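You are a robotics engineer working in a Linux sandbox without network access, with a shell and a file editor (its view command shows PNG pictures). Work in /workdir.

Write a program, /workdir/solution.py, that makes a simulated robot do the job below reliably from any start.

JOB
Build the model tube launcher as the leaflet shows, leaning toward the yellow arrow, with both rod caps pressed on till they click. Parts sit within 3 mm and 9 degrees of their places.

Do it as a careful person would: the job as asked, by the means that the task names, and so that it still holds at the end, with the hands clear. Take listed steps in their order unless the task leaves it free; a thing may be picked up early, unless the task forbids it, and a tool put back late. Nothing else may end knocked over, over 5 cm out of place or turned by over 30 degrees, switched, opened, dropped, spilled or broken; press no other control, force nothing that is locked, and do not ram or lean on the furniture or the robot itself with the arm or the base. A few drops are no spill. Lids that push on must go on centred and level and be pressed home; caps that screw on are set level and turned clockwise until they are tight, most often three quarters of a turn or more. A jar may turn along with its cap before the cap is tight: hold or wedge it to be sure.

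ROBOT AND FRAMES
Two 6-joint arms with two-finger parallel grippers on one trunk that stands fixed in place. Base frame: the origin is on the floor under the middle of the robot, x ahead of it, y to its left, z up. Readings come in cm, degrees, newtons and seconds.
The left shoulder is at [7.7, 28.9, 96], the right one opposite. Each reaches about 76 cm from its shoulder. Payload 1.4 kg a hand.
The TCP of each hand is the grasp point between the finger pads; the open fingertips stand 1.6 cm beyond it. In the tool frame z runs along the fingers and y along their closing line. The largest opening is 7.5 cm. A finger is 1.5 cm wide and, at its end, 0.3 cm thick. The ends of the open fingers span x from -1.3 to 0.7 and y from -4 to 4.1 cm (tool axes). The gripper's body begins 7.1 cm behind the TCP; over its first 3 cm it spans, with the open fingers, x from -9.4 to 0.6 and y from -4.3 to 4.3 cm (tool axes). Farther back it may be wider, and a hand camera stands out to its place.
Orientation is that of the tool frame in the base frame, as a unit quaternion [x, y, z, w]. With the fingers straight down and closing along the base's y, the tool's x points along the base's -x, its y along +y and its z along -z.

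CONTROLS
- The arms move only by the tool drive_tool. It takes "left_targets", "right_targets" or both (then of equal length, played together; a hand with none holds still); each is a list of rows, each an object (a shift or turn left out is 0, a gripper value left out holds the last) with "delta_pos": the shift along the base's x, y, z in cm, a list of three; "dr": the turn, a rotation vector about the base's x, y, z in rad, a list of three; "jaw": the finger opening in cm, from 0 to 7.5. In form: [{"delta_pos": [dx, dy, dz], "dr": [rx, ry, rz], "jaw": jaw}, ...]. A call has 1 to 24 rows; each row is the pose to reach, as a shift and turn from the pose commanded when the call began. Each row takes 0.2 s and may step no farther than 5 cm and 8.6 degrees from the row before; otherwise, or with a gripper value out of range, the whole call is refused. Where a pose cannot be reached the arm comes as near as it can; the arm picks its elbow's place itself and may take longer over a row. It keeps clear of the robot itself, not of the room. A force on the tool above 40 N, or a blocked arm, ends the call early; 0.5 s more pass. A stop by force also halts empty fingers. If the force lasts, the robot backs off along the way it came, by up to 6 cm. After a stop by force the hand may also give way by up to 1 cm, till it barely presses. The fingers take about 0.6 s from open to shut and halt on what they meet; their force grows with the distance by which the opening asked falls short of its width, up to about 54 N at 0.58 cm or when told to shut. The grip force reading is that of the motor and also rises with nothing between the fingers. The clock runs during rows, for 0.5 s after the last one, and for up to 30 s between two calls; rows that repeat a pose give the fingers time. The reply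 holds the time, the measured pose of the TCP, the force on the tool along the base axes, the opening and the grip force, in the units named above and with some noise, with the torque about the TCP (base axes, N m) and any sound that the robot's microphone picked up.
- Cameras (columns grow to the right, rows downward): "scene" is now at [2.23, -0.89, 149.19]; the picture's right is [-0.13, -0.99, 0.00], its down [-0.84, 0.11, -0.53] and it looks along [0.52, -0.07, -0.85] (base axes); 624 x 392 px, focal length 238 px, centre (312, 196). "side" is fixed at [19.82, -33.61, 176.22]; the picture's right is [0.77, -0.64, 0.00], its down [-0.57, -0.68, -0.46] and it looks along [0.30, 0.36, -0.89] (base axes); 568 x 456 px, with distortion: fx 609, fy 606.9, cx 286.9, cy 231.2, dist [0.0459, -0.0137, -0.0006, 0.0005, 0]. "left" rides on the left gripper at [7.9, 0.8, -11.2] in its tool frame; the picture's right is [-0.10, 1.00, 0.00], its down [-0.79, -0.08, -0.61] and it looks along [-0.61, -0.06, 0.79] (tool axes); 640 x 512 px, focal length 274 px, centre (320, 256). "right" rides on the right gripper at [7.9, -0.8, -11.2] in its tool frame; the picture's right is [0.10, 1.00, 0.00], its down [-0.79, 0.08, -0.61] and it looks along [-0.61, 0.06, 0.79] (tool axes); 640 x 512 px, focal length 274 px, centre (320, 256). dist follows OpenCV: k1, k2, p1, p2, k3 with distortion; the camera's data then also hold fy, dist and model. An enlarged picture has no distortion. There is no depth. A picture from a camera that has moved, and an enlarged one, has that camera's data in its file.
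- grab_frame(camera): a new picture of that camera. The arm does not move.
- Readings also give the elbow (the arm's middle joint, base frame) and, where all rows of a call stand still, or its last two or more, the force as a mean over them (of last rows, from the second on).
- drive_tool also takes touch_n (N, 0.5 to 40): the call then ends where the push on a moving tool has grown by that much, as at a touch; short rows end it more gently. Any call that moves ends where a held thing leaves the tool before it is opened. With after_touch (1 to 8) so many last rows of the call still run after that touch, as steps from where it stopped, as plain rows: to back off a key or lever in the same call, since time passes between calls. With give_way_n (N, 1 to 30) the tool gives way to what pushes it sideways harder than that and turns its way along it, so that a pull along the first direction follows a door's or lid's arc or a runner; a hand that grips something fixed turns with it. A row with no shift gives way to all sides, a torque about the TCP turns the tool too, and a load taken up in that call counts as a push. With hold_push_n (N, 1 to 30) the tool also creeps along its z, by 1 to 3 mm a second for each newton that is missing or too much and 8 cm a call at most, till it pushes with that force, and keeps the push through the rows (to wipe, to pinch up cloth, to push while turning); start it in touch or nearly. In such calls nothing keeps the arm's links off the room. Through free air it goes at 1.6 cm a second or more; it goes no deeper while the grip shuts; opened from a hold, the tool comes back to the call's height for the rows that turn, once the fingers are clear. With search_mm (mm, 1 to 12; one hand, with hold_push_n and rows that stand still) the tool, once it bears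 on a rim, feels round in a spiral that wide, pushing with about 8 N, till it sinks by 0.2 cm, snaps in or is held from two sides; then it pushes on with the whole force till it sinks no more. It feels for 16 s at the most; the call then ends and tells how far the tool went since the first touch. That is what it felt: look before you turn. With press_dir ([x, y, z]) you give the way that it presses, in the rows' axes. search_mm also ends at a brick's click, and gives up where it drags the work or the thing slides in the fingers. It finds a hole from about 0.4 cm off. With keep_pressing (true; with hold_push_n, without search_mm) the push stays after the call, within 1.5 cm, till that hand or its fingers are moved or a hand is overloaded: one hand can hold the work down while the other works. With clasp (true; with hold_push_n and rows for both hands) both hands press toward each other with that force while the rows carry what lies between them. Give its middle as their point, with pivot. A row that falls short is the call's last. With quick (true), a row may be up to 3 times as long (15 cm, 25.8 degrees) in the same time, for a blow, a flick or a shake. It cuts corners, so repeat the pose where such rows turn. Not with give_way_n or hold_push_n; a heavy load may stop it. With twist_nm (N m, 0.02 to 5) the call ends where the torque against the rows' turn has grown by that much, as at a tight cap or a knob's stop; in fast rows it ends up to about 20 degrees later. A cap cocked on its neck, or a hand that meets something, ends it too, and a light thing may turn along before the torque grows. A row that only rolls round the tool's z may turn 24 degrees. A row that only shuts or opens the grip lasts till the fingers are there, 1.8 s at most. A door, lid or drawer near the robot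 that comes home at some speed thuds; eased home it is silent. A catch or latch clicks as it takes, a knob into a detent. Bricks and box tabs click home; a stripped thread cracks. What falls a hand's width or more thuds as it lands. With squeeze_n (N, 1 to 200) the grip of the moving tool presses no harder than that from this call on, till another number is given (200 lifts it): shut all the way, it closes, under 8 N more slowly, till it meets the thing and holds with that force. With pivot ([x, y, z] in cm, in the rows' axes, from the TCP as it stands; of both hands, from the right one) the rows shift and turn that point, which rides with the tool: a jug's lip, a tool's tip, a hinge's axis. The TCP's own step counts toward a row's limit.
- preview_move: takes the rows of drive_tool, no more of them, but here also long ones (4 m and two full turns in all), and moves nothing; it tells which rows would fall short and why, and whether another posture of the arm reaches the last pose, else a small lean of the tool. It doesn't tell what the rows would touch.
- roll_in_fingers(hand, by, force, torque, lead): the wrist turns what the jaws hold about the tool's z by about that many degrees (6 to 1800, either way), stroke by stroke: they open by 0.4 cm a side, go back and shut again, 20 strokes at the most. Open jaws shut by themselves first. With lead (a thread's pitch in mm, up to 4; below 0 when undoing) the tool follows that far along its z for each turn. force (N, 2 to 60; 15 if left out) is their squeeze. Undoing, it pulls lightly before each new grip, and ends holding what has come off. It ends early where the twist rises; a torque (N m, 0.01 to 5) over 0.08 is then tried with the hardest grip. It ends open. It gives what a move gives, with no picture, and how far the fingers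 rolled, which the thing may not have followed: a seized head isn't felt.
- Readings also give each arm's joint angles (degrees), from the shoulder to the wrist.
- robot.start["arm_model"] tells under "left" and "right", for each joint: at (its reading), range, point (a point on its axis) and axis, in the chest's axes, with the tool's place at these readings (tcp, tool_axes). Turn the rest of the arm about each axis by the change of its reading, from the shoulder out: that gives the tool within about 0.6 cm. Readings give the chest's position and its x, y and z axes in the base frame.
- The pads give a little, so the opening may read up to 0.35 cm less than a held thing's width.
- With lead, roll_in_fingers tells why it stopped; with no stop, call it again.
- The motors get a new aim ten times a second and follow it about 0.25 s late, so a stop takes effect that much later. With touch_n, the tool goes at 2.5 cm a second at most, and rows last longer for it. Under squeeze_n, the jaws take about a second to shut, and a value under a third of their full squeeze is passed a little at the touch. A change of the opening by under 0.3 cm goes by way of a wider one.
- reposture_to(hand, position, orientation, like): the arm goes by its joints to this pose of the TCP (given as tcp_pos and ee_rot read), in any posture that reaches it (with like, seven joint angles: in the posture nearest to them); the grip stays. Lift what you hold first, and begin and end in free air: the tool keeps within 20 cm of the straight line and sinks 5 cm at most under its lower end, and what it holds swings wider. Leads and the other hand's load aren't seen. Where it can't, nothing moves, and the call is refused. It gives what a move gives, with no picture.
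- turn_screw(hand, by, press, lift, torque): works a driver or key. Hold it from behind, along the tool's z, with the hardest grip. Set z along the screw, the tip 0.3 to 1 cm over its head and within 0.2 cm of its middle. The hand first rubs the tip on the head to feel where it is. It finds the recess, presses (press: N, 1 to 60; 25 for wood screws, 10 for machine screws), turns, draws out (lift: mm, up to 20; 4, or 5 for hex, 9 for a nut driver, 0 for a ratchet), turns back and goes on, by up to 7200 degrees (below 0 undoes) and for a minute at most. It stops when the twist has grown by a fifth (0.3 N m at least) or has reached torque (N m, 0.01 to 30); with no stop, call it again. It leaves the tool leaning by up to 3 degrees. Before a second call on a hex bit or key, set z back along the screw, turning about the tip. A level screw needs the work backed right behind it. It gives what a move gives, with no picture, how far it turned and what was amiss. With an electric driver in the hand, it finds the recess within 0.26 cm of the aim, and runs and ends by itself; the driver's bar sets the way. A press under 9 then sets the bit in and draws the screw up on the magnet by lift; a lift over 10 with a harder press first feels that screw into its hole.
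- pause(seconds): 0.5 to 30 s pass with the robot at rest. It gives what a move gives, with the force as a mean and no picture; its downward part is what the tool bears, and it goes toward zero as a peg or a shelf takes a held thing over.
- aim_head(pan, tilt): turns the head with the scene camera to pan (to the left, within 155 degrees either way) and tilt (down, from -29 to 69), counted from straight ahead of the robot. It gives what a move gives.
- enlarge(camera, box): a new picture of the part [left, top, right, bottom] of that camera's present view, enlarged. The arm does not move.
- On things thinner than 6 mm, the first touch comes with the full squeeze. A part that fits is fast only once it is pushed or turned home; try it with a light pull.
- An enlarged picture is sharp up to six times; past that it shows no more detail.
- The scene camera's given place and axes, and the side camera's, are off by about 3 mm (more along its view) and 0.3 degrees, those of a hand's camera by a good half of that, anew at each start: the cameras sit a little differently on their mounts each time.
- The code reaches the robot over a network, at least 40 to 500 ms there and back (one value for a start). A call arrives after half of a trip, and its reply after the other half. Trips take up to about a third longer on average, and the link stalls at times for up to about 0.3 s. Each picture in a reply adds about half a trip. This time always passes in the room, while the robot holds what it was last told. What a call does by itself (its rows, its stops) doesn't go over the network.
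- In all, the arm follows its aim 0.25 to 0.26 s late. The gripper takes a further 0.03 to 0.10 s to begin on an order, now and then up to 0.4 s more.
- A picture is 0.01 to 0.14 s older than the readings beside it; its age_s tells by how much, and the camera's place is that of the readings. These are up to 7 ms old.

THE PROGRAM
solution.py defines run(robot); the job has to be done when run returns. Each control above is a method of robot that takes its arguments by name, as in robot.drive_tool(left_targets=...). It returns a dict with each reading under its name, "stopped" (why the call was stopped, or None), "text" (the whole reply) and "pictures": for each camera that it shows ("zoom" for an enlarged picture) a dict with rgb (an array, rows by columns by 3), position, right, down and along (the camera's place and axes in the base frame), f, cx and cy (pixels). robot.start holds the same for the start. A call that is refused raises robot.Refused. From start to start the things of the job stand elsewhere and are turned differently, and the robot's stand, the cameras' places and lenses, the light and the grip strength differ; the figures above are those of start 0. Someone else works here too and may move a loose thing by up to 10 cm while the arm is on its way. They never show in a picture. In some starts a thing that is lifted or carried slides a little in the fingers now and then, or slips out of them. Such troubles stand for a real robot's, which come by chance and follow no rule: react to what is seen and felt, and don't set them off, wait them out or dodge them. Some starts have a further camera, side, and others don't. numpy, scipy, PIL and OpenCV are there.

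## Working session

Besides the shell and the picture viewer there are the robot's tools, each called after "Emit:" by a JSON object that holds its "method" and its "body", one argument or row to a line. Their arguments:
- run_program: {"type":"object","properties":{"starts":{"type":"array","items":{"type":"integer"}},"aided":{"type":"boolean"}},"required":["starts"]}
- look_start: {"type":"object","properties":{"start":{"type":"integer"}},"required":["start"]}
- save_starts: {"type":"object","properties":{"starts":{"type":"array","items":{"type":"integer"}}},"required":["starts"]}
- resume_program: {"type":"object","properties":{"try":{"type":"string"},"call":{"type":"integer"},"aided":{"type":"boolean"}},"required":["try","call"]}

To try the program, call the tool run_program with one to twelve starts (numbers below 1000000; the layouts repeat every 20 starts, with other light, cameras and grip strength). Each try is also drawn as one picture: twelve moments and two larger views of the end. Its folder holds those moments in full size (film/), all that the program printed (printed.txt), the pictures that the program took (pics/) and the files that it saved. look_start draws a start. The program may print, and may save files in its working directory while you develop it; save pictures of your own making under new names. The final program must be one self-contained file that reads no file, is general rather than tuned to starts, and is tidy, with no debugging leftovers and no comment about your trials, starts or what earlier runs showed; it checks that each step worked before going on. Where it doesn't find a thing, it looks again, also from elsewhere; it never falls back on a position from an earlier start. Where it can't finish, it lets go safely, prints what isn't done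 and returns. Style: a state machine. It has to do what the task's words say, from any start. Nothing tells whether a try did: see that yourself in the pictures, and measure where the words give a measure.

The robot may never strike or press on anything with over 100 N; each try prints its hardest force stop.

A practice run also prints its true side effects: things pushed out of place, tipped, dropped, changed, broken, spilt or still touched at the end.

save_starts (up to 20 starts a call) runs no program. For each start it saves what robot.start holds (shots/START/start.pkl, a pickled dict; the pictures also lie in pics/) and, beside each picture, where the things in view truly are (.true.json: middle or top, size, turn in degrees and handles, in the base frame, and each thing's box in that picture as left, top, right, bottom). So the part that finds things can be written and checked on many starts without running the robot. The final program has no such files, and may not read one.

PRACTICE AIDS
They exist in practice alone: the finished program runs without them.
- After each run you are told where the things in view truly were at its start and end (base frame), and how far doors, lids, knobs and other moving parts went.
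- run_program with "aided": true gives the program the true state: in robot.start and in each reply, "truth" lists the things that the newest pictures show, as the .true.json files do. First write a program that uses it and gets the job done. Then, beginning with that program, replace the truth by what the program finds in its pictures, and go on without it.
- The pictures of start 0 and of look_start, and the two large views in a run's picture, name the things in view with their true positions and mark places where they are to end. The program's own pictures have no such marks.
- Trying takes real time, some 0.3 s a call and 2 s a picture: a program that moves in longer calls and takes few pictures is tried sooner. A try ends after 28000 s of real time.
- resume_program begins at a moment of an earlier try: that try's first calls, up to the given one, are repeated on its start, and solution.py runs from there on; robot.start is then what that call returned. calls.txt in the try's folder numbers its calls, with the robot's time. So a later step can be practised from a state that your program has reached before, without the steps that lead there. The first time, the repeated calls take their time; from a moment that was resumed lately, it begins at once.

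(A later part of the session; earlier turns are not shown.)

```bash
cd /workdir/dev; cat p3_fit.py p4_arm.py
```

```text
# ---------------------------------------------------------------- fitting models to pictures

GLARE = 0.55  # px by which a blurred edge seems to lie toward its dark side


class Picture:
    """A picture with its camera. Poses called 'seen' are in this camera's frame."""

    def __init__(self, data):
        self.rgb = np.asarray(data['rgb'], np.float32)
        self.f = float(data['f'])
        self.centre = np.array([data['cx'], data['cy']], float) - 0.5
        axes = np.column_stack([data['right'], data['down'], data['along']])
        self.camera = pose(Rotation.from_matrix(axes).as_matrix(), data['position'])
        self.size = np.array(self.rgb.shape[1::-1])
        self.smooth = cv2.GaussianBlur(self.rgb, (0, 0), 0.8)
        self.blockers, self.maps = [], {}

    def pixels(self, points):
        points = np.asarray(points, float)
        return points[..., :2] / np.maximum(points[..., 2:], 0.5) * self.f + self.centre

    def rays(self, pixels):
        flat = (np.asarray(pixels, float) - self.centre) / self.f
        return np.concatenate([flat, np.ones_like(flat[..., :1])], -1)

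    def inside(self, pixels, border=3):
        return np.all((pixels >= border) & (pixels < self.size - border), -1)

    def box(self, points, margin):
        """The part of this picture to enlarge so that these points show with margin cm round them."""
        pixels = self.pixels(points)
        border = margin * self.f / max(np.median(points[:, 2]), 5)
        low, high = np.maximum(pixels.min(0) - border, 0), np.minimum(pixels.max(0) + border, self.size)
        size = self.size * np.clip(((high - low) / self.size).max(), 1 / 6, 1)
        corner = np.clip((low + high - size) / 2, 0, self.size - size)
        return np.r_[corner, corner + size].tolist()

    def colours(self, pixels):
        pixels = np.asarray(pixels, np.float32)
        grid = pixels.reshape(len(pixels), -1, 2)
        out = cv2.remap(self.smooth, grid, None, cv2.INTER_LINEAR, borderMode=cv2.BORDER_REPLICATE)
        return out.reshape(pixels.shape[:-1] + (3,))

    def edges(self, shape, seen, blockers=()):
        """The model's edge points that show: in the camera's frame, in pixels, and their normals."""
        points, tangents = shape.outline(inv(seen)[:3, 3])
        points, tangents = apply(seen, points), tangents @ seen[:3, :3].T
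        pixels = self.pixels(points)
        along = self.pixels(points + 0.01 * tangents) - pixels
        keep = self.inside(pixels) & (points[:, 2] > 2) & (norm(along, axis=1) * points[:, 2] > 0.002 * self.f)
        for other, place, margin in blockers:
            back = inv(place)
            keep[keep] = ~other.hides(apply(back, points[keep]), back[:3, 3], margin)
        along = unit(along[keep])
        return points[keep], pixels[keep], np.column_stack([along[:, 1], -along[:, 0]])

    def edge_offsets(self, pixels, normals, reach):
        """How far along its normal each point is from the likeliest edge, and that edge's contrast."""
        steps = np.arange(-int(reach) - 3, int(reach) + 4)
        along = normals[:, ::-1] * (-1, 1)
        line = pixels[:, None] + steps[:, None] * normals[:, None]
        profile = sum(self.colours(line + k * along[:, None]) for k in (-1.5, 0, 1.5)) / 3
        level = norm(profile, axis=2)
        slope = norm(profile[:, 2:] - profile[:, :-2], axis=2)
        contrast = slope / (level[:, 1:-1] + 60)
        left, middle, right = slope[:, :-2], slope[:, 1:-1], slope[:, 2:]
        peak = (middle > left) & (middle >= right) & (contrast[:, 1:-1] > 0.02)
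        place = steps[2:-2] + 0.5 * (left - right) / np.minimum(left - 2 * middle + right, -1e-6)
        place += GLARE * (level[:, 4:] - level[:, :-4]) / (level[:, 4:] + level[:, :-4] + 10)
        merit = peak * np.sqrt(np.minimum(contrast[:, 1:-1], 0.25)) * np.exp(-(steps[2:-2] / (reach + 0.5)) ** 2)
        rows, best = np.arange(len(pixels)), merit.argmax(1)
        found = merit[rows, best] > 0
        return np.where(found, place[rows, best], 99.0), found * contrast[rows, best + 1]

    def edge_maps(self, scale):
        """For eight directions, how much a shrunken picture shows an edge across that direction."""
        if scale not in self.maps:
            small = cv2.resize(self.smooth, None, fx=1 / scale, fy=1 / scale, interpolation=cv2.INTER_AREA)
            level = norm(small, axis=2) + 60
            gx, gy = (cv2.Sobel(small, cv2.CV_32F, *d) / 4 for d in ((1, 0), (0, 1)))
            whole = np.sqrt((gx ** 2 + gy ** 2).sum(2)) + 1e-3
            strength = np.clip((whole / level - 0.02) / 0.08, 0, 1)
            layers = []
            for a in np.arange(8) * np.pi / 8:
                share = norm(gx * float(np.cos(a)) + gy * float(np.sin(a)), axis=2) / whole
                layer = cv2.dilate(strength * share ** 10, np.ones((2, 2)))
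                layer = cv2.GaussianBlur(layer, (0, 0), 0.9)
                layers.append(layer - 0.7 * cv2.blur(layer, (15, 15)))
            self.maps[scale] = layers
        return self.maps[scale]


class Fit:
    """A fitted pose: share of the model's edge points that lie on edges, and how many those are."""

    def __init__(self, picture, seen, share=0.0, count=0):
        self.seen, self.place, self.share, self.count = seen, picture.camera @ seen, share, count

    @property
    def merit(self):
        return self.share * self.count


def refine(picture, shape, seen, blockers=(), expected=None, pivot=(0, 0, 0),
           sigma=(4, 4, 4, 1, 1, 1), reaches=(8, 6, 4, 3, 2, 2)):
    """Moves a model onto the edges near it.

    It is drawn toward the expected pose; sigma tells how far that may be off, in degrees about
    and cm along the model's axes through pivot.
    """
    expected = seen if expected is None else expected
    frame = expected @ shift(*pivot)
    back = inv(frame)
    stiffness = np.diag(1 / np.r_[np.radians(sigma[:3]), sigma[3:]] ** 2)
    for reach in reaches:
        points, pixels, normals = picture.edges(shape, seen, blockers)
        if len(points) < 8:
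            return Fit(picture, seen)
        offsets, contrast = picture.edge_offsets(pixels, normals, reach)
        pull = np.column_stack([normals, -(normals * points[:, :2]).sum(1) / points[:, 2]])
        pull = (pull * picture.f / points[:, 2:]) @ frame[:3, :3]
        rates = np.hstack([np.cross(apply(back, points), pull), pull])
        off = back @ seen @ inv(expected) @ frame
        off = np.r_[turn_vector(off), off[:3, 3]]
        step = np.zeros(6)
        for width in np.array([1.0, 0.6, 0.4, 0.3]) * reach:
            weight = 0.5 * np.minimum(contrast / 0.08, 1) / (1 + ((offsets - rates @ step) / width) ** 2) ** 2
            normal = rates.T @ (rates * weight[:, None]) + stiffness
            step = np.linalg.solve(normal, rates.T @ (weight * offsets) - stiffness @ off)
        seen = frame @ pose(turn(step[:3]), step[3:]) @ back @ seen
    on_edge = np.abs(offsets - rates @ step) < 0.9
    return Fit(picture, seen, on_edge.mean(), int(on_edge.sum()))


def match(picture, shape, guesses, reach, blockers=(), keep=3):
    """Slides each guessed pose over the picture by up to reach cm; gives the best few poses."""
    found = []
    for seen in guesses:
        points, pixels, normals = picture.edges(shape, seen, blockers)
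        if len(points) < 8:
            continue
        middle = points.mean(0)
        scale = int(np.clip(round(np.sqrt(pixels.var(0).sum()) / 35), 1, 4))
        layers = picture.edge_maps(scale)
        span = max(2, int(reach * picture.f / middle[2] / scale))
        height, width = layers[0].shape
        every = max(1, len(points) // 160)
        cells = ((pixels[::every] + 0.5) / scale).round().astype(int)
        ways = (np.arctan2(normals[::every, 1], normals[::every, 0]) * 8 / np.pi).round().astype(int) % 8
        score = np.zeros((2 * span + 1, 2 * span + 1), np.float32)
        for (u, v), way in zip(cells - span, ways):
            patch = layers[way][max(v, 0):min(v + 2 * span + 1, height), max(u, 0):min(u + 2 * span + 1, width)]
            top, left = max(-v, 0), max(-u, 0)
            score[top:top + patch.shape[0], left:left + patch.shape[1]] += patch
        for _ in range(2):
            v, u = np.unravel_index(score.argmax(), score.shape)
            target = picture.rays(picture.pixels(middle) + scale * (np.array([u, v]) - span))
            found.append((score[v, u] / len(cells), pose(swing(middle, target)) @ seen))
            score[max(v - 4, 0):v + 5, max(u - 4, 0):u + 5] = -np.inf
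    found.sort(key=lambda item: -item[0])
    return [seen for _, seen in found[:keep]]


def search(picture, shape, expected, reach, blockers=(), rolls=(-2.5, 0, 2.5), **prior):
    """Finds a model that may be up to reach cm to the side of where it is expected."""
    starts = [expected]
    points = picture.edges(shape, expected, blockers)[0]
    if reach and len(points) >= 8:
        middle = points.mean(0)
        guesses = [shift(*(middle * depth)) @ spin(unit(middle), roll) @ expected
                   for roll in rolls for depth in (-0.04, 0, 0.04)]
        starts += match(picture, shape, guesses, reach, blockers)
    return max((refine(picture, shape, seen, blockers, expected, **prior) for seen in starts),
               key=lambda fit: fit.merit)


def locate(picture, shape, places, reach=0.0, blockers=(), **options):
    """The best fit near any of these places. They and the blockers (shape, place, margin) are in the base frame."""
    back = inv(picture.camera)
    blockers = picture.blockers + [(other, back @ place, margin) for other, place, margin in blockers]
    return max((search(picture, shape, back @ place, reach, blockers, **options) for place in places),
               key=lambda fit: fit.merit)


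# ---------------------------------------------------------------- arms

class Trouble(Exception):
    """A step did not go as it should."""


class Arm:
    """One arm, steered joint by joint so that the friction of each joint is allowed for.

    A motor comes to rest short of its order: by centre + band when it went up, by
    centre - band when it went down. The joint's angle q trails the motor's by the play
    of its gear. The robot does not tell its present order, so that is estimated too.
    """
    JOINTS = [0, 1, 3, 4, 5, 6]
    CENTRE = np.array([0, -0.35, -0.2, -0.2, 0, 0])
    BAND = np.array([0.36, 1.8, 1.0, 1.3, 1.0, 0.78])
    SCATTER = np.array([0.07, 0.17, 0.28, 0.3, 0.2, 0.17])
    PLAY = np.array([0.12, 0.08, 0.02, 0.02, 0.07, 0.05])
    STIFFNESS = np.array([80, 80, 80, 10, 10, 10])
    STRAIGHTEST_ELBOW = 24

    def __init__(self, robot, side):
        self.robot, self.side = robot, side
        model = robot.start['arm_model'][side]
        chest = pose(np.transpose(robot.start['chest axes']), robot.start['chest position'])
        self.zero = np.array(model['at'])[self.JOINTS]
        self.low, self.high = (np.array(model['range'])[self.JOINTS] + (5, -5)).T
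        self.low[2] = self.STRAIGHTEST_ELBOW
        self.pivots = apply(chest, np.array(model['point'])[self.JOINTS])
        self.axes = unit(np.array(model['axis'])[self.JOINTS] @ chest[:3, :3].T)
        self.home = chest @ pose(Rotation.from_matrix(np.transpose(model['tool_axes'])).as_matrix(), model['tcp'])
        self.offset, self.origin, self.q, self.sounds = np.zeros(6), np.zeros(3), self.zero, ''
        self.read(robot.start)
        self.lens = Picture(robot.start['pictures'][side])
        self.eye = inv(self.tool) @ self.lens.camera
        self.centre, self.band = self.CENTRE, self.BAND
        self.doubt = np.diag(np.r_[0.15 * self.BAND, 0.12 * self.BAND, np.zeros(6)]) ** 2
        self.forget_order()

    # ---- kinematics

    def chain(self, q):
        """The tool's pose at these joint angles, and its shift and turn (rad) per degree of each."""
        frame, pivots, axes = np.eye(4), [], []
        for pivot, axis, change in zip(self.pivots, self.axes, q - self.zero):
            pivots.append(apply(frame, pivot))
            axes.append(frame[:3, :3] @ axis)
            rotation = turn(axis * np.radians(change))
            frame = frame @ pose(rotation, pivot - rotation @ pivot)
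        tool = frame @ self.home
        return tool, np.radians(np.vstack([np.cross(axes, tool[:3, 3] - pivots).T, np.transpose(axes)]))

    def actual(self, q):
        """As chain, but allowing for the errors of the readings."""
        tool, rates = self.chain(q + self.offset)
        return shift(*self.origin) @ tool, rates

    def correct(self, tool):
        """Learns from the tool's true pose: its turn is put down to the wrist, the rest to a shift."""
        for _ in range(4):
            believed, rates = self.actual(self.q)
            self.offset[3:] += np.linalg.solve(rates[3:, 3:], difference(tool, believed)[3:])
        self.origin += difference(tool, self.tool)[:3]

    def solve(self, goal, q=None):
        """Joint angles for a pose of the tool; out of reach, its position counts for more than its turn."""
        q = self.q if q is None else q
        scale = np.array([1, 1, 1, 5, 5, 5])
        for _ in range(40):
            tool, rates = self.actual(q)
            error, rates = difference(goal, tool) * scale, rates * scale[:, None]
            for _ in range(2):
                step = np.linalg.solve(rates.T @ rates + 2e-5 * np.eye(6), rates.T @ error)
                rates[:, ((q <= self.low) & (step < 0)) | ((q >= self.high) & (step > 0))] = 0
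            q = np.clip(q + step * min(1, 15 / np.abs(step).max(initial=1)), self.low, self.high)
            if np.abs(step).max() < 0.003:
                break
        return q

    def reaches(self, goal, margin=5):
        """Whether the arm gets there with no joint near its limit."""
        q = self.solve(goal, np.array([0, 35, 80, 45, 90, 0.0]))
        return np.all((q > self.low + margin) & (q < self.high - margin))

    @property
    def tool(self):
        return self.actual(self.q)[0]

    @property
    def camera(self):
        return self.tool @ self.eye

    def line(self, goal, q, pace):
        """Joint angles from q along the straight way to goal, at about pace cm a row, easing to a stop."""
        tool = self.actual(q)[0]
        gap = difference(goal, tool)
        length = max(norm(gap[:3]), np.degrees(norm(gap[3:])) / 2, np.abs(self.solve(goal, q) - q).max() / 1.6)
        count = int(1.5 * length / pace) + 2
        path = []
        for share in np.sin(np.arange(1, count + 1) / count * np.pi / 2):
            q = self.solve(pose(turn(share * gap[3:]) @ tool[:3, :3], tool[:3, 3] + share * gap[:3]), q)
            path.append(q)
        if norm(difference(goal, self.actual(q)[0]) * (1, 1, 1, 10, 10, 10)) > 3:
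            raise Trouble(f'the {self.side} arm has no straight way to its goal')
        return path

    # ---- readings and friction

    def read(self, reply):
        q = np.array(reply[self.side + '_joint angles'])[self.JOINTS]
        told = pose(Rotation.from_quat(reply[self.side + '_ee_rot']).as_matrix(), reply[self.side + '_tcp_pos'])
        tool, rates = self.chain(q)
        weight = np.array([4, 4, 4, 50, 50, 50])
        rates = rates * weight[:, None]
        self.motor = q + np.linalg.solve(rates.T @ rates + np.eye(6), rates.T @ (difference(told, tool) * weight))
        self.q = np.clip(self.q, self.motor - self.PLAY, self.motor + self.PLAY)
        self.sounds += str(reply.get('heard') or '')
        self.opening = reply[self.side + '_opening']

    def load(self, q):
        """By what factor each joint's friction has grown: the shoulder's grows with the arm's reach."""
        reach = norm((apply(self.chain(q)[0], (0, 0, -12)) - self.pivots[0])[:2])
        return np.array([1, 0.15 + 0.85 * reach / 42, 1, 1, 1, 1])

    def forget_order(self):
        """At the start and after a stop, the order is only known to lie near where the arm is."""
        rates = self.chain(self.motor)[1]
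        self.order = self.motor + self.centre
        self.doubt[12:], self.doubt[:, 12:] = 0, 0
        self.doubt[12:, 12:] = rates * self.BAND ** 2 @ rates.T

    def learn(self, ways, roughness):
        """A Kalman step on the centres, the bands and the error of the order's pose."""
        back, leads = inv(self.chain(self.motor)[1]), ways * self.load(self.motor)
        rows = np.hstack([np.eye(6), np.diag(leads), back])
        surprises = self.order - self.motor - self.centre - self.band * leads
        change = np.zeros(18)
        for j in np.flatnonzero(ways):
            spread = rows[j] @ self.doubt @ rows[j] + (roughness * self.SCATTER[j]) ** 2
            gain, most = self.doubt @ rows[j] / spread, 2 * np.sqrt(spread)
            change += gain * np.clip(surprises[j] - rows[j] @ change, -most, most)
            self.doubt -= np.outer(gain, rows[j] @ self.doubt)
        self.centre, self.band = self.centre + change[:6], self.band + change[6:12]
        self.order = self.order - back @ change[12:]
        self.doubt[:6, :6] += np.diag(0.05 * self.SCATTER) ** 2

    # ---- moving

    def drive(self, rows, order, **options):
        """Runs rows that end at this joint order."""
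        reply = self.robot.drive_tool(**{self.side + '_targets': rows}, **options)
        self.read(reply)
        self.order = order
        reason = reply['stopped'] or next((name for name in reply if 'out of reach' in name), None)
        if reason:
            self.forget_order()
            raise Trouble(f'the {self.side} arm stopped: {reason}')

    def play(self, orders, jaw=None):
        """Sends joint orders, one to a row; steps too long for a row are split."""
        steps, last = [], self.order
        for order in np.clip(orders, self.low - 4, self.high + 4):
            gap = difference(self.chain(order)[0], self.chain(last)[0])
            count = int(max(norm(gap[:3]) / 4.3, np.degrees(norm(gap[3:])) / 7.6)) + 1
            steps += list(np.linspace(last, order, count + 1)[1:])
            last = order
        for batch in np.array_split(steps, (len(steps) + 23) // 24):
            start = self.chain(self.order)[0]
            gaps = [difference(self.chain(order)[0], start) for order in batch]
            rows = [{'delta_pos': gap[:3].tolist(), 'dr': gap[3:].tolist()} for gap in gaps]
            if jaw is not None:
                rows[0]['jaw'] = float(jaw)
            self.drive(rows, batch[-1])

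    def move(self, *goals, pace=3.0, free=True, jaw=None):
        """Goes straight from goal to goal, leading each joint by its friction and play."""
        orders, last, motor = [], self.q, self.motor
        for goal in goals:
            path = np.vstack([last, self.line(goal, last, pace)])
            moving = np.ptp(path, axis=0) > 0.07
            ways = np.sign(np.diff(path, axis=0)) * moving
            ways = np.vstack([0.9 * ways[0], ways])
            motors = np.where(moving, path + self.PLAY * ways, motor)
            orders += list(motors + self.centre + self.band * ways * [self.load(q) for q in path])
            turning = np.select([ways[-1] > 0, ways[-1] < 0], [path.min(0), path.max(0)], last)
            last, motor = np.where(moving, path[-1], last), motors[-1]
        self.play(orders + orders[-1:], jaw)
        self.q = np.clip(turning, self.motor - self.PLAY, self.motor + self.PLAY)
        if free:
            steady = (np.abs(last - turning) > 0.25) & np.all(ways == ways[-1] * np.abs(ways), axis=0)
            self.learn(ways[-1] * steady, 1 if len(orders) < 12 else 2.5)

    def travel(self, height, goal, *further, **options):
        """Goes up to at least this height, across, down to goal, and on to the further poses."""
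        top = max(height, goal[2, 3])
        up, over = shift(z=max(top - self.tool[2, 3], 0)) @ self.tool, shift(z=top - goal[2, 3]) @ goal
        goals, last = [], self.tool
        for place in (up, over, goal, *further):
            if norm(difference(place, last)) > 0.3 or place is goal and not goals:
                goals.append(place)
                last = place
        self.move(*goals, pace=3.5, **options)

    def distance(self, goal):
        return norm(goal[:3, 3] - self.tool[:3, 3])

    def push(self, point, force):
        """Stays where it is and bears on what a point of the tool touches with this force (N)."""
        tool, rates = self.actual(self.q)
        moves = rates[:3] + np.cross(rates[3:].T, tool[:3, :3] @ point).T
        torque = np.degrees(force @ moves) / 100
        bend = np.degrees(torque / self.STIFFNESS)
        order = self.motor + self.centre + bend + np.clip(bend, -self.band, self.band)
        self.play(list(np.linspace(self.order, order, 6)[1:]) + [order])

    def set_jaw(self, opening, squeeze=200):
        """Lets the joints go slack, then opens or shuts the fingers."""
        order = self.motor + self.centre
        if np.abs(order - self.order).max() > 4:
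            self.play([order])
        gap = difference(self.chain(order)[0], self.chain(self.order)[0])
        row = {'delta_pos': gap[:3].tolist(), 'dr': gap[3:].tolist()}
        self.drive([row, {**row, 'jaw': float(opening)}, row], order, squeeze_n=squeeze)

    def look(self, points, margin=0.8):
        """A picture by the hand's camera, enlarged round these points."""
        reply = self.robot.enlarge(camera=self.side, box=self.lens.box(apply(inv(self.camera), points), margin))
        self.sounds += str(reply.get('heard') or '')
        picture = Picture(reply['pictures']['zoom'])
        picture.camera = self.camera
        picture.blockers = [(hand_shape(self.opening), inv(self.eye), 0.12)]
        return picture
```

```bash
cd /workdir/dev; cat p5_find.py dbg.py
```

```text
# ---------------------------------------------------------------- finding things on the table

class Kind:
    """A sort of part: its model, its colour and points that show it, and how it is gripped.

    Grips are poses of the tool in the part's frame; width is what the fingers then span.
    """

    def __init__(self, name, shape, colour, marks, grips=(), width=0.0, symmetry=360):
        self.name, self.shape, self.colour, self.marks = name, shape, colour, np.array(marks, float)
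        self.grips, self.width, self.symmetry = grips, width, symmetry
        self.round, self.jaw = symmetry == 0, min(width + 2.0, 7.5)
        self.size = np.ptp(shape.point[:, :2], axis=0).min()
        self.height = shape.point[:, 2].max()
        self.top = self.height if self.round else shape.point[np.abs(shape.point[:, 1]) < 3, 2].max()


def grip(yaw, lean, height):
    """Fingers from above, leaning toward their camera, that pinch a part's axis at this height."""
    return shift(z=height) @ spin(Z, yaw) @ spin(Y, -lean) @ DOWN @ inv(PINCH)


def plate_kind(name, height, colour):
    marks = [(x, y, height) for x in (-2, 0, 2) for y in (-4.6, -1.5, 1.5, 4.6)]
    return Kind(name, plate_shape(height), colour, marks, [grip(yaw, 15, 0.95) for yaw in (-90, 90)], 5.6, 180)


def tube_kind(colour):
    return Kind(colour + ' tube', tube_shape(), colour, [(0, 0, z) for z in (6.5, 7.0, 7.5, 8.0)],
                [grip(0, 30, 8.0)], 1.4, 0)


MOUNT = Kind('mount', mount_shape(), 'green', ring(2.0, PEG_FOOT, 8))
RACK = Kind('rack', rack_shape(), 'wood', square(4.2, 2.4, 2.2), symmetry=180)
CRADLE = Kind('cradle', cradle_shape(), 'green', apply(SLOPE, square(1.8, 4, 0) + square(1, 2, 0)),
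              [grip(yaw, 20, 1.0) for yaw in (-90, 90)], 5.0)
BREECH_PLATE = plate_kind('breech plate', BREECH, 'grey')
GUIDE_PLATE = plate_kind('guide plate', GUIDE, 'white')
SPACERS = Kind('spacer', spacer_shape(), 'yellow', [(0, 0, z) for z in (0.6, 0.9, 1.2)],
               [grip(0, 25, 1.7)], 1.5, 0)
CAPS = Kind('rod cap', cap_shape(), 'black', np.vstack([ring(0.4, 0.4, 4), ring(0.4, 1.4, 4)]),
            [grip(0, 25, 1.15)], 1.6, 0)
TUBES = RED_TUBE, BLUE_TUBE = tube_kind('red'), tube_kind('blue')


def painted(picture, rgb, colour):
    """Which of these colours of the picture count as the named one."""
    r, g, b = np.moveaxis(rgb, -1, 0)
    level = (r + g + b) / np.percentile(picture.smooth[::8, ::8].sum(2), 65)
    neutral = (r < 1.35 * b) & (b < 1.45 * r)
    return {'green': (g > 1.6 * r + 5) & (g > b),
            'yellow': (b < 0.42 * g) & (g > 0.62 * r) & (level > 0.15),
            'red': r > 2.5 * g + 10,
            'blue': (b > 1.15 * r + 5) & (b > 0.95 * g),
            'wood': (r > 1.3 * b) & (r > g) & (g > 1.1 * b),
            'black': (level < 0.4) & (r < 1.8 * b + 10) & (g < 1.6 * r + 5),
            'white': neutral & (level > 0.92),
            'grey': neutral & (level > 0.35) & (level < 0.92)}[colour]


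def shows(picture, points, colour):
    """The share of these points (camera's frame) that have the named colour."""
    pixels = picture.pixels(points)
    return (painted(picture, picture.colours(pixels), colour) & picture.inside(pixels)).mean()


def swung(held, degrees):
    """A part's pose in the tool's frame after it has swung between the finger pads."""
    return PINCH @ spin(Y, degrees) @ inv(PINCH) @ held


def nose_slide(picture, seen):
    """How far a tube has slid along its axis, told by the dark outline of its nose."""
    slides = np.arange(-1.5, 1.0, 0.03)
    side = unit(np.cross(Z, inv(seen)[:3, 3]))
    levels = []
    for grow in (-0.05, 0.05):
        flank = np.linspace((0.52, 9.86), (0.2, 10.26), 6) + grow * np.array([0.79, 0.61])
        points = np.array([r * way * side + z * Z for r, z in flank for way in (-1, 1)])
        levels.append(norm(picture.colours(picture.pixels(apply(seen, points + slides[:, None, None] * Z))), axis=2))
    contrast = (levels[1] - levels[0]) / (levels[1] + levels[0] + 60)
    score = np.sqrt(contrast.clip(0, 0.4)).mean(1)
    return slides[score.argmax()] if score.max() > 0.3 else 0.0


def tail_swing(picture, kind, held, eye):
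    """How far a held tube has swung between the pads, told by where its colour ends at the tail."""
    swings = np.arange(-14, 14.1, 0.2)
    near = unit((inv(held) @ eye)[:3, 3] * (1, 1, 0))
    tail = [0.46 * near + side * np.cross(Z, near) for side in np.linspace(-0.2, 0.2, 5)]
    r, g, b = picture.colours([picture.pixels(apply(inv(eye) @ swung(held, a), tail)) for a in swings]).mean(1).T
    tint = r - g if kind is RED_TUBE else b - r
    drop = np.convolve(tint, np.repeat([-0.25, 0, 0.25], [4, 1, 4]), 'valid')
    return swings[4 + drop.argmax()] if drop.max() > max(0.2 * np.median(tint[:10]), 5) else 0.0


def on_level(picture, pixel, level):
    """The point at this height that a pixel shows."""
    ray = picture.camera[:3, :3] @ picture.rays(pixel)
    return picture.camera[:3, 3] + ray * (level - picture.camera[2, 3]) / min(ray[2], -0.05)


def likely_spots(picture, kind, level, count):
    """Points at this height where the picture has the kind's colour and many edges."""
    distance = norm(on_level(picture, picture.centre, level) - picture.camera[:3, 3])
    size = min(kind.size, 6) * picture.f / distance
    edges = np.max(picture.edge_maps(1), axis=0).clip(0)
    colour = painted(picture, picture.smooth, kind.colour).astype(np.float32)
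    cue = cv2.GaussianBlur(colour, (0, 0), size / 3) ** 2 * cv2.GaussianBlur(edges, (0, 0), size / 2)
    for _ in range(count):
        v, u = np.unravel_index(cue.argmax(), cue.shape)
        if cue[v, u] < 0.003:
            return
        cv2.circle(cue, (int(u), int(v)), int(size) + 1, 0, -1)
        yield on_level(picture, (u, v), level)


def standing(picture, kind, level, level_doubt=0.15):
    """The places where the picture shows this kind of part standing at this height, best first."""
    back, middle = inv(picture.camera), kind.marks.mean(0)
    yaws = [0] if kind.round else np.arange(0, kind.symmetry, 10)
    found = []
    for spot in likely_spots(picture, kind, level + middle[2], 12):
        guesses = [back @ shift(*spot) @ spin(Z, yaw) @ shift(*-middle) for yaw in yaws]
        for seen in match(picture, kind.shape, guesses, min(kind.size / 2, 3.5), keep=4):
            spot = on_level(picture, picture.pixels(apply(seen, middle)), level + middle[2])
            guess = back @ shift(*spot) @ spin(Z, heading(picture.camera @ seen)) @ shift(*-middle)
            fit = refine(picture, kind.shape, guess, sigma=(0.3, 0.3, 0.1 if kind.round else 10, 2, 2, level_doubt),
                         reaches=(5, 4, 3, 2, 2))
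            whole = picture.inside(picture.pixels(apply(fit.seen, kind.shape.point))).mean() > 0.95
            if whole and fit.share > 0.65 and shows(picture, apply(fit.seen, kind.marks), kind.colour) > 0.6:
                found.append((fit.share, fit.place))
    return distinct(found, kind.size)


def distinct(found, distance):
    """Of (merit, place) pairs, the best at each spot, best first."""
    kept = []
    for merit, place in sorted(found, key=lambda item: -item[0]):
        if all(norm(place[:3, 3] - other[:3, 3]) > distance for _, other in kept):
            kept.append((merit, place))
    return kept


def upright(place):
    return shift(*place[:3, 3]) @ spin(Z, heading(place))




# ======== development layer
import os, pickle, traceback, time as _time
np.set_printoptions(precision=2, suppress=True, linewidth=170, sign=' ', floatmode='fixed')
_D = dict(n=0, im=None, pic=None, calls=0, log=[], state='', fits='', fitlog=[], job=None, clock=0, events=[])
def _fmt(d): return ' '.join('%.1f' % v for v in d[:3, 3] * 10).replace('-0.0', '0').replace('0.0 ', '0 ') + ' r ' + ' '.join('%.1f' % v for v in np.degrees(turn_vector(d))).replace('-0.0', '0')
def _flush():
    if _D['im'] is not None:
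        cv2.putText(_D['im'], _D['tag'], (60, 16), 0, .55, (255, 0, 255), 1, cv2.LINE_AA)
        cv2.imwrite('f%03d.jpg' % _D['n'], _D['im'][..., ::-1], [1, 88]); _D['im'] = None
def _draw(pic, shape, seen, blockers):
    if _D['pic'] is not pic:
        _flush(); _D['pic'] = pic; _D['n'] = pic.number; _D['tag'] = _D['state']
    if _D['im'] is None: _D['im'] = np.ascontiguousarray(np.clip(pic.rgb, 0, 255).astype(np.uint8))
    _, px, n = pic.edges(shape, seen, blockers)
    if len(px):
        o, c = pic.edge_offsets(px, n, 2)
        for (u, v), oo in zip(px, o):
            cv2.circle(_D['im'], (int(round(u*16)), int(round(v*16))), 14, (0,255,255) if abs(oo) < .9 else (255,0,0), -1, cv2.LINE_AA, 4)
_pinit = Picture.__init__
def _pi(self, data): _pinit(self, data); self.number = _D['calls']
Picture.__init__ = _pi
_locate = locate
def locate(picture, shape, places, reach=0.0, blockers=(), **k):
    fit = _locate(picture, shape, places, reach, blockers, **k); job = _D['job']; arm = job.arm; back = inv(picture.camera)
    if shape is not job.stack or len(job.built) < 2 or not job.todo: _draw(picture, shape, fit.seen, picture.blockers + [(o, back @ a, m) for o, a, m in blockers])
    _D['fitlog'].append(dict(call=_D['calls'], side=arm.side, q=arm.q.copy(), motor=arm.motor.copy(), order=arm.order.copy(), offset=arm.offset.copy(), eye=arm.eye, seen=fit.seen, share=fit.share, count=fit.count,
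        state=_D['state'], n=len(shape.point), camera=picture.camera, built=len(job.built), expected=back @ places[0], opening=arm.opening, stack=shape is job.stack))
    d = inv(places[0]) @ fit.place
    _D['fits'] += ' (%s%.2f/%d %s)' % ('W' * (len(places) > 1), fit.share, fit.count, _fmt(d)) if k.get('reaches') is None else ' h%.2f' % fit.share
    return fit
def _wrap(name):
    inner = getattr(Job, name)
    def outer(self, *a, **k):
        _D['fits'] = ''
        try: return inner(self, *a, **k)
        finally:
            r = self.relation() if name == 'observe' else inv(self.grip) @ inv(self.part) @ self.arm.tool
            print('  #%d %s' % (_D['calls'], name[:3]), _fmt(r), _D['fits']); _D['fits'] = ''
    setattr(Job, name, outer)
_tail = tail_swing
def tail_swing(*a):
    r = _tail(*a); _D['fits'] += ' sw%.1f' % r; return r
_nose = nose_slide
def nose_slide(*a):
    r = _nose(*a); _D['fits'] += ' sl%.1f' % (r * 10); return r
_wrap('observe'); _wrap('see_loose')
class _Robot:
    def __init__(s, robot): s.r = robot; s.start = robot.start; s.Refused = robot.Refused
    def __getattr__(s, name):
        def call(**k):
            _D['calls'] += 1; r = getattr(s.r, name)(**k); _D['clock'] = r.get('clock', _D['clock'])
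            if any('out of reach' in k for k in r): print('  #%d SHORT' % _D['calls'], [v for k, v in r.items() if 'out of reach' in k])
            if r.get('stopped'): print('  #%d STOPPED' % _D['calls'], r['stopped']); _D['events'].append((_D['calls'], r['text']))
            if r.get('heard'): print('  #%d heard' % _D['calls'], repr(r['heard']))
            if 'truth' in r: _D['truth'] = r['truth']
            if name == 'drive_tool': _D['reply'] = {k: v for k, v in r.items() if k not in ('pictures', 'text')}
            return r
        return call
_drive = Arm.drive
def _p(self, rows, order, **k):
    try: _drive(self, rows, order, **k)
    finally: _D['log'].append(dict(call=_D['calls'], side=self.side, order=self.order.copy(), q=self.q.copy(), motor=self.motor.copy(), fr=np.column_stack([self.centre, self.band]), state=_D['state'], rows=len(rows), r=_D['reply']))
Arm.drive = _p
_push = Arm.push
def _pu(self, point, force):
    _push(self, point, force); print('  #%d push' % _D['calls'], force, 'felt', _D['reply'].get(self.side + '_mean force'))
Arm.push = _pu
ARMKEYS = ('order', 'centre', 'band', 'doubt', 'offset', 'origin', 'eye', 'zero', 'low', 'high', 'pivots', 'axes', 'home')
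def _states(job):
    for name in [n for n in vars(Job) if n in STATES]:
        def make(name, inner):
            def outer(self):
                _D['state'] = name + ' ' + (self.step.kind.name if self.todo else ''); _D['fits'] = ''
                if name not in ('approach', 'close', 'insert', 'release', 'check'):
                    print('#%d %s' % (_D['calls'], _D['state'] + ' t=%d' % _D['clock'] if name in ('choose', 'recover') else name), ('open %.2f' % self.arm.opening) if name in ('carry', 'recover') and self.arm else '')
                if name == 'choose':
                    pickle.dump({k: v for k, v in vars(self).items() if k in ('mount', 'launcher', 'rack')} | dict(
                        loose={k.name: v for k, v in self.loose.items()}, built=len(self.built), arm=self.arm.side, start=self.robot.start, calls=_D['calls'], head=self.head and vars(self.head) | dict(maps={}),
                        arms=[{k: getattr(a, k) for k in ARMKEYS} for a in self.arms]), open('state%03d.pkl' % _D['calls'], 'wb'))
                    if len(self.built) >= STOP_AFTER: return None
                try: return inner(self)
                finally:
                    if _D['fits']: print('  #%d %s' % (_D['calls'], name), _D['fits'], 'twist %.1f' % self.twist if name == 'review' else '')
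                    if name == 'survey': print('   loose', {k.name: [p[:3, 3].round(1).tolist() + [round(heading(p))] for p in v] for k, v in self.loose.items() if any(s.kind is k for s in self.todo)})
            outer.__name__ = name
            return outer
        setattr(Job, name, make(name, getattr(Job, name)))
STATES = 'find_mount survey calibrate choose approach close carry insert press release revisit check review square recover give_up look_around inspect turn_over'.split()
def run(robot):
    import builtins, io
    out = io.StringIO(); globals()['print'] = lambda *a, **k: builtins.print(*a, file=out, **k)
    try: _run(robot)
    finally:
        open('log.txt', 'w').write(out.getvalue())
        builtins.print('\n'.join(l[:120] for l in out.getvalue().split('\n') if any(w in l for w in ('Trouble', 'Error', 'Not done', 'Done')))[-500:])
def _run(robot):
    rb = _Robot(robot)
    if RESUME: S = pickle.load(open(RESUME, 'rb')); rb.start = S['start']
    job = _D['job'] = Job(rb); _states(job)
    try:
        if RESUME:
            _D['calls'] = S['calls']; now = rb.pause(seconds=0.5); job.head = Picture.__new__(Picture); vars(job.head).update(S['head'] | dict(blockers=[]))
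            job.mount, job.launcher, job.rack = S['mount'], S.get('launcher', S.get('cradle')), S['rack']; job.calibrated = True
            kinds = {k.name: k for k in globals().values() if isinstance(k, Kind)}
            job.loose = {kinds[k]: v for k, v in S['loose'].items()}
            job.built, job.todo = job.todo[:S['built']], job.todo[S['built']:]
            if job.built: job.stack = assembled(job.built)
            for a, d in zip(job.arms, S['arms']):
                vars(a).update(d); a.read(now)
                if a.side == S['arm']: job.arm = a
            job.find_mount = job.choose
        job.run()
    except Exception:
        print(traceback.format_exc()[-900:])
    finally:
        _flush(); pickle.dump(_D['log'], open('log.pkl', 'wb')); pickle.dump(_D['fitlog'], open('fits.pkl', 'wb')); pickle.dump(_D['events'], open('events.pkl', 'wb'))
        for a in job.arms: print(a.side, 'offset', a.offset[3:], a.origin, 'eye', a.eye[:3, 3], 'fr', a.centre, a.band)
```

```bash
cd /workdir/dev; sed -n 1,330p p6_job.py
```

```text
# ---------------------------------------------------------------- the job

class Step:
    """One part of the leaflet, with its seat in the cradle's frame.

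    Mouths are the heights over the seat at which it meets a rod or hole, from the top down.
    """

    def __init__(self, kind, seat, *mouths):
        self.kind, self.seat, self.mouths = kind, seat, mouths


def leaflet():
    steps = [Step(CRADLE, np.eye(4), PEG_TOP - PEG_FOOT), Step(BREECH_PLATE, SLOPE, ROD_LENGTH)]
    steps += [Step(SPACERS, SLOPE @ shift(0, y, BREECH), ROD_LENGTH - BREECH) for y in (ROD_Y, -ROD_Y)]
    steps += [Step(GUIDE_PLATE, SLOPE @ shift(z=BREECH + SPACER), ROD_LENGTH - BREECH - SPACER)]
    steps += [Step(CAPS, SLOPE @ shift(0, y, STACK), ROD_LENGTH - STACK) for y in (ROD_Y, -ROD_Y)]
    for x, row in ((1.5, (RED_TUBE, BLUE_TUBE, RED_TUBE)), (-1.5, (BLUE_TUBE, RED_TUBE, BLUE_TUBE))):
        steps += [Step(kind, SLOPE @ shift(x, y, TUBE_FOOT), STACK - TUBE_FOOT, BREECH - TUBE_FOOT)
                  for kind, y in zip(row, (3, 0, -3))]
    return steps


def assembled(steps):
    shape = Shape()
    for step in steps:
        shape.add(step.kind.shape, step.seat)
    return shape


def doubt(kind, degrees, cm):
    return degrees, degrees, 0.05 if kind.round else degrees, cm, cm, cm


class Job:
    """The state machine. Each state is a method that returns the next state, or None at the end."""
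    TRIES = 8

    def __init__(self, robot):
        self.robot = robot
        self.arms = [Arm(robot, side) for side in ('left', 'right')]
        self.arm = self.head = None
        self.todo, self.built = leaflet(), []
        self.mount = self.launcher = self.rack = None
        self.stack = Shape().add(MOUNT.shape, shift(z=-PEG_FOOT))
        self.loose, self.mistaken = {}, []
        self.part = self.grip = self.seat = self.hold = self.held = None
        self.gripping = self.calibrated = self.taken = self.in_place = False
        self.troubles = self.pressings = self.squarings = 0
        self.twist = 0.0

    def run(self):
        state = self.find_mount
        while state:
            try:
                state = state()
            except (Trouble, self.robot.Refused) as trouble:
                print('Trouble:', trouble)
                self.troubles += 1
                state = self.recover if self.troubles < self.TRIES else self.give_up
                if self.troubles > self.TRIES + 2:
                    return self.report()

    # ---- helpers

    @property
    def step(self):
        return self.todo[0]

    @property
    def level(self):
        return self.mount[2, 3]

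    @property
    def axis(self):
        return (self.launcher @ self.step.seat)[:3, 2]

    def goal(self, height):
        """The tool's pose that has the held part this far above its seat."""
        return self.launcher @ self.seat @ shift(z=height) @ inv(self.held)

    def relation(self):
        """The held part's pose in the frame of its seat."""
        return inv(self.launcher @ self.seat) @ self.arm.tool @ self.held

    def miss(self):
        """How far to the side of its seat's axis the held part is, at its worst fitting point."""
        points = [(0, -ROD_Y, 0), (0, ROD_Y, 0)] if self.step.kind.symmetry == 180 else [(0, 0, 0)]
        return norm((apply(self.relation(), points) - points)[:, :2], axis=1).max()

    def holds(self):
        return self.gripping and -0.45 < self.arm.opening - self.step.kind.width < 0.6

    def clear_height(self):
        """A height that is above everything on the board."""
        return max(apply(self.launcher, self.stack.point)[:, 2].max(), self.level + TUBE_FOOT + TUBE) + 2

    def engaged(self):
        """Whether the held part is on its rod or peg, or in its hole."""
        x, y, height = self.relation()[:3, 3]
        return np.hypot(x, y) < 0.8 and height < self.step.mouths[0] - 0.3

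    def clicked(self):
        return 'snap' in self.arm.sounds or 'click' in self.arm.sounds

    def park(self, arm):
        goal = shift(29, 47 if arm.side == 'left' else -47, 99) @ spin(Y, -15) @ DOWN
        for _ in range(3):
            if arm.distance(goal) > 3:
                arm.travel(96, goal)
            if arm.distance(goal) > 3:
                arm.forget_order()

    def take_arm(self, arm):
        if arm is not self.arm:
            self.park(self.arm)
        self.arm = arm

    def head_view(self, centre, half_x, half_y, height):
        corners = np.array(square(half_x, half_y, 0) + square(half_x, half_y, height)) + centre
        box = self.head.box(apply(inv(self.head.camera), corners), 0)
        return Picture(self.robot.enlarge(camera='scene', box=box)['pictures']['zoom'])

    def look_at_seat(self, part):
        return self.arm.look(np.vstack([apply(part, self.step.kind.shape.point),
                                        apply(self.launcher, self.stack.point)]))

    def see_launcher(self, picture, reach, blockers):
        """Fits all that is built, then by itself the part that takes the next one, for parts have play."""
        host = self.built[4 if self.todo and self.step.kind in TUBES else 0] if self.built else None
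        level = pose(self.mount[:3, :3], self.launcher[:3, 3])
        for places, reach in (([self.launcher], reach), ([level @ spin(Z, yaw) for yaw in (0, -5, 5)], 2.5)):
            fit = locate(picture, self.stack, places, reach, blockers, sigma=(1.5, 1.5, 2, 0.5, 0.5, 0.5))
            place = fit.place
            if len(self.built) > 1:
                others = blockers + [(assembled(step for step in self.built if step is not host), place, 0.03)]
                fit = locate(picture, host.kind.shape, [place @ host.seat], 0, others,
                             sigma=(0.4, 0.4, 0.4, 0.06, 0.06, 0.03), reaches=(4, 3, 2, 2))
                if fit.share < 0.8:
                    alone = locate(picture, host.kind.shape, [self.launcher @ host.seat], 0.5, others,
                                   sigma=(1.5, 1.5, 2, 0.5, 0.5, 0.5))
                    fit = alone if alone.share > max(fit.share + 0.1, 0.8) else fit
                place = fit.place @ inv(host.seat)
            if fit.share > 0.6:
                self.launcher = place
                return
        raise Trouble('the launcher is not seen where it should be')

    def fit_held(self, picture, shape, helds, reach, sigma):
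        return locate(picture, shape, [self.arm.tool @ held for held in helds], reach,
                      [(self.stack, self.launcher, 0.05)], rolls=(0,), sigma=sigma,
                      pivot=(inv(self.held) @ PINCH)[:3, 3])

    def see_held(self, picture, reach):
        """Finds the part in the fingers; it may have slid or swung between them."""
        kind = self.step.kind
        fit = self.fit_held(picture, kind.shape, [self.held], reach, doubt(kind, 3, 0.3))
        if fit.share < 0.75:
            helds = [swung(self.held, a) for a in (0, -8, 8, -16, 16, -25, 25)]
            wide = self.fit_held(picture, kind.shape, helds, 1.5, doubt(kind, 4, 0.6))
            fit = wide if wide.merit > 1.3 * fit.merit else fit
        if fit.share < 0.45:
            raise Trouble(f'the {kind.name} is not seen in the fingers')
        self.held = inv(self.arm.tool) @ fit.place

    def see_held_tube(self, picture, reach):
        """A tube's slide shows by its nose. Its swing shows by its tail alone, and not once that is in a hole."""
        arm, kind = self.arm, self.step.kind
        slide = nose_slide(picture, inv(arm.eye) @ self.held)
        held = self.held @ shift(z=slide if abs(slide) > 0.18 else 0)
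        shape = tube_shape(min(arm.opening + 0.12, kind.width), rims=[4])
        fit = self.fit_held(picture, shape, [held], 0, (0.5, 0.05, 0.05, 0.1 if reach else 0.02, 0.1, 0.1))
        if fit.share < 0.4:
            raise Trouble(f'the {kind.name} is not seen in the fingers')
        self.held = inv(arm.tool) @ fit.place
        if self.relation()[2, 3] > self.step.mouths[0] - 0.15:
            self.held = swung(self.held, tail_swing(picture, kind, self.held, arm.eye))

    def observe(self, reach=0.0):
        """Measures anew how the part lies in the fingers and where the launcher stands."""
        if not self.holds():
            raise Trouble(f'the {self.step.kind.name} has slipped out of the fingers')
        picture = self.look_at_seat(self.arm.tool @ self.held)
        (self.see_held_tube if self.step.kind in TUBES else self.see_held)(picture, reach)
        self.see_launcher(picture, max(reach, 0.5), [(self.step.kind.shape, self.arm.tool @ self.held, 0.08)])

    # ---- getting to know the table

    def find_mount(self):
        for arm in self.arms:
            self.park(arm)
        for pan, tilt in ((0, 52), (30, 52), (-30, 52), (0, 35), (0, 66)):
            self.robot.aim_head(pan=pan, tilt=tilt)
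            self.head = Picture(self.robot.grab_frame(camera='scene')['pictures']['scene'])
            for _, rough in standing(self.head, MOUNT, 75, 5):
                picture = self.head_view(rough[:3, 3], 10, 10, 6)
                for _, place in standing(picture, MOUNT, rough[2, 3], 3):
                    for way in (upright(place), upright(place) @ spin(Z, 180)):
                        arrow = (np.array(ARROW) + np.mean(ARROW, 0)) / 2
                        if shows(picture, apply(inv(picture.camera) @ way, arrow), 'yellow') > 0.6:
                            self.mount, self.launcher = way, way @ shift(z=PEG_FOOT)
                            return self.calibrate
        raise Trouble('the mount with its arrow is not to be seen')

    def calibrate(self):
        """Each hand finds its own fingers and the mount in one picture, and so learns its errors."""
        for arm, side in zip(self.arms, (1, -1)):
            self.arm = arm
            spot = self.mount[:3, 3] + (-4 - self.troubles, 3 * side, 15)
            arm.travel(98, shift(*spot) @ spin(Y, -20) @ DOWN, jaw=7.5)
            hand = hand_shape(arm.opening)
            picture = arm.look(np.vstack([apply(self.mount, MOUNT.shape.point), apply(arm.tool, hand.point)]), 1.5)
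            fingers = search(picture, hand, inv(arm.eye), 0.6, rolls=(0,), pivot=arm.eye[:3, 3], sigma=[0.2] * 6)
            mount = locate(picture, MOUNT.shape, [self.mount], 4, rolls=(-6, -3, 0, 3, 6), sigma=(5, 5, 5, 2, 2, 2))
            if mount.share < 0.55:
                raise Trouble(f'the {arm.side} hand does not see the mount')
            if fingers.share > 0.5:
                arm.eye = inv(fingers.seen)
            arm.correct(self.mount @ inv(mount.seen) @ inv(arm.eye))
            self.park(arm)
        self.calibrated = True
        return self.survey

    def survey(self):
        """Finds the loose parts with the head's camera."""
        for arm in self.arms:
            self.park(arm)
        pictures = [self.head_view(self.mount[:3, 3] + (1.5, y, 0), 20, 22, 6) for y in (21, -21)]
        for kind in {step.kind for step in self.todo} - set(TUBES):
            self.loose[kind] = self.find(kind, pictures)
        self.rack = next(iter(self.find(RACK, pictures)), self.rack)
        for kind in TUBES:
            places = [] if self.rack is None else [self.rack @ shift(x, y, 0.3) for x, y in RACK_HOLES]
            self.loose[kind] = [shift(*place[:3, 3]) for place in places if any(
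                shows(picture, apply(inv(picture.camera) @ place, kind.marks), kind.colour) > 0.7
                for picture in pictures)]
        return self.choose

    def look_around(self):
        """Seeks a missing part from closer by, with the hands' cameras over each part of the table in turn."""
        kind = self.step.kind
        for x, y in ((-6, 0), (6, 0), (-6, 18), (6, 18), (-6, -18), (6, -18), (-16, 10), (-16, -10)):
            self.take_arm(self.arms[0 if y > 0 else 1])
            spot = self.mount[:3, 3] + (x, y, 0)
            self.arm.travel(self.clear_height() + 3, shift(*spot) @ shift(-5, 0, 19) @ spin(Y, -15) @ DOWN, jaw=7.5)
            self.loose[kind] = self.find(kind, [self.arm.look(spot + square(10, 14, 0))])
            if self.loose[kind]:
                return self.choose
        raise Trouble(f'no {kind.name} is to be seen')

    def find(self, kind, pictures):
        """The places of the loose parts of this kind. What lies in line with the launcher is not taken for one."""
        back, found = inv(self.launcher), []
        for picture in pictures:
            for merit, place in standing(picture, kind, self.level, 0.3):
                if self.stack.hides(apply(back @ place, kind.marks), (back @ picture.camera)[:3, 3], 0).mean() < 0.7:
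                    found.append((merit, place))
        places = [upright(place) for _, place in distinct(found, kind.size)]
        return [place for place in places if sum(norm(place[:2, 3] - spot) < 1.5 for spot in self.mistaken) < 2]

    # ---- fetching a part

    def choose(self):
        """Picks the next part, and an arm and a grip that reach both the part and its seat."""
        if not self.todo:
            return self.review
        kind = self.step.kind
        if not self.loose[kind]:
            return self.look_around
        self.part = min(self.loose[kind], key=lambda place: place[0, 3] - 0.02 * place[1, 3])
        self.loose[kind] = [place for place in self.loose[kind] if place is not self.part]
        best = None
        for arm, grip, hold, seat in self.ways():
            goals = [self.part @ shift(z=z) @ grip for z in (0, 2)]
            goals += [self.launcher @ seat @ shift(z=z) @ hold for z in (0, 7)]
            crowding = self.crowding(goals[0], kind.jaw)
            if (not best or crowding < best[0]) and all(arm.reaches(goal) for goal in goals):
                best = crowding, arm, grip, hold, seat
                if not crowding:
                    break
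        if not best:
            raise Trouble(f'no arm reaches the {kind.name} and its place')
        _, arm, self.grip, self.hold, self.seat = best
        self.take_arm(arm)
        self.in_place, self.pressings, arm.sounds = False, 0, ''
        return self.approach

    def ways(self):
        """Arms, grips, the holds that come of them and seats, the simplest first.

        A grip that leans to the side to stay in reach tips the part level with the pads as they shut.
        """
        kind = self.step.kind
        arms = self.arms if self.part[1, 3] > self.mount[1, 3] else self.arms[::-1]
        seats = [self.step.seat @ spin(Z, yaw) for yaw in range(0, 360, kind.symmetry or 90)]
        seats.sort(key=lambda seat: abs(heading(inv(self.part) @ self.launcher @ seat)) * (not kind.round))
        holds = sorted(kind.grips, key=lambda hold: (self.part @ hold)[1, 0])
        edge = inv(self.part) @ shift(*self.part[:3, 3]) @ shift(x=-kind.width / 2)
        yaws = (0, 30, -30, 60, -60, 90, -90) if kind.round else (0,)
        for seat, arm, yaw, lean, hold in product(seats, arms, yaws, range(16), holds):
            yield arm, spin(Z, yaw) @ edge @ spin(Y, -lean) @ inv(edge) @ hold, hold, seat

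    def crowding(self, tool, opening):
        """How many points of the hand would meet other things on the way straight down to this pose."""
        things = [(kind.shape, place) for kind, places in self.loose.items() for place in places]
        things += [(self.stack, self.launcher)] + [(RACK.shape, self.rack)] * (self.rack is not None)
        points, sky = apply(tool, hand_points(opening)), tool[:3, 3] + 1000 * Z
        return sum(shape.hides(apply(inv(place), points), apply(inv(place), sky), 0.15).sum() for shape, place in things)

    def see_loose(self, reach):
        kind = self.step.kind
        picture = self.arm.look(apply(self.part, kind.shape.point), 1.0 + reach)
        blockers = [(self.stack, self.launcher, 0.05)] + [(RACK.shape, self.rack, 0.1)] * (kind in TUBES)
        sigma = (1, 1, 0.05, 0.1, 0.1, 0.3) if self.in_place and kind.round else doubt(kind, 1.0, 0.7)
        fit = locate(picture, kind.shape, [self.part], reach, blockers, sigma=sigma)
        if fit.share < 0.75 and not self.in_place:
            around = [shift(*way) @ self.part for way in np.vstack([np.eye(3), -np.eye(3)])]
            wide = locate(picture, kind.shape, around, 1.5, blockers, sigma=doubt(kind, 1.5, 1.0))
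            fit = wide if wide.share > max(fit.share, 0.75) else fit
        if fit.share < (0.5 if self.in_place else 0.6):
            self.mistaken.append(self.part[:2, 3])
            raise Trouble(f'the {kind.name} is not where it was')
        self.part = fit.place

    def approach(self):
        """Brings the open fingers round the part, with a look from above it and another from close by."""
        arm, kind = self.arm, self.step.kind
        above = kind.top - (self.grip @ PINCH)[2, 3] + 2.8

        def over(height):
```

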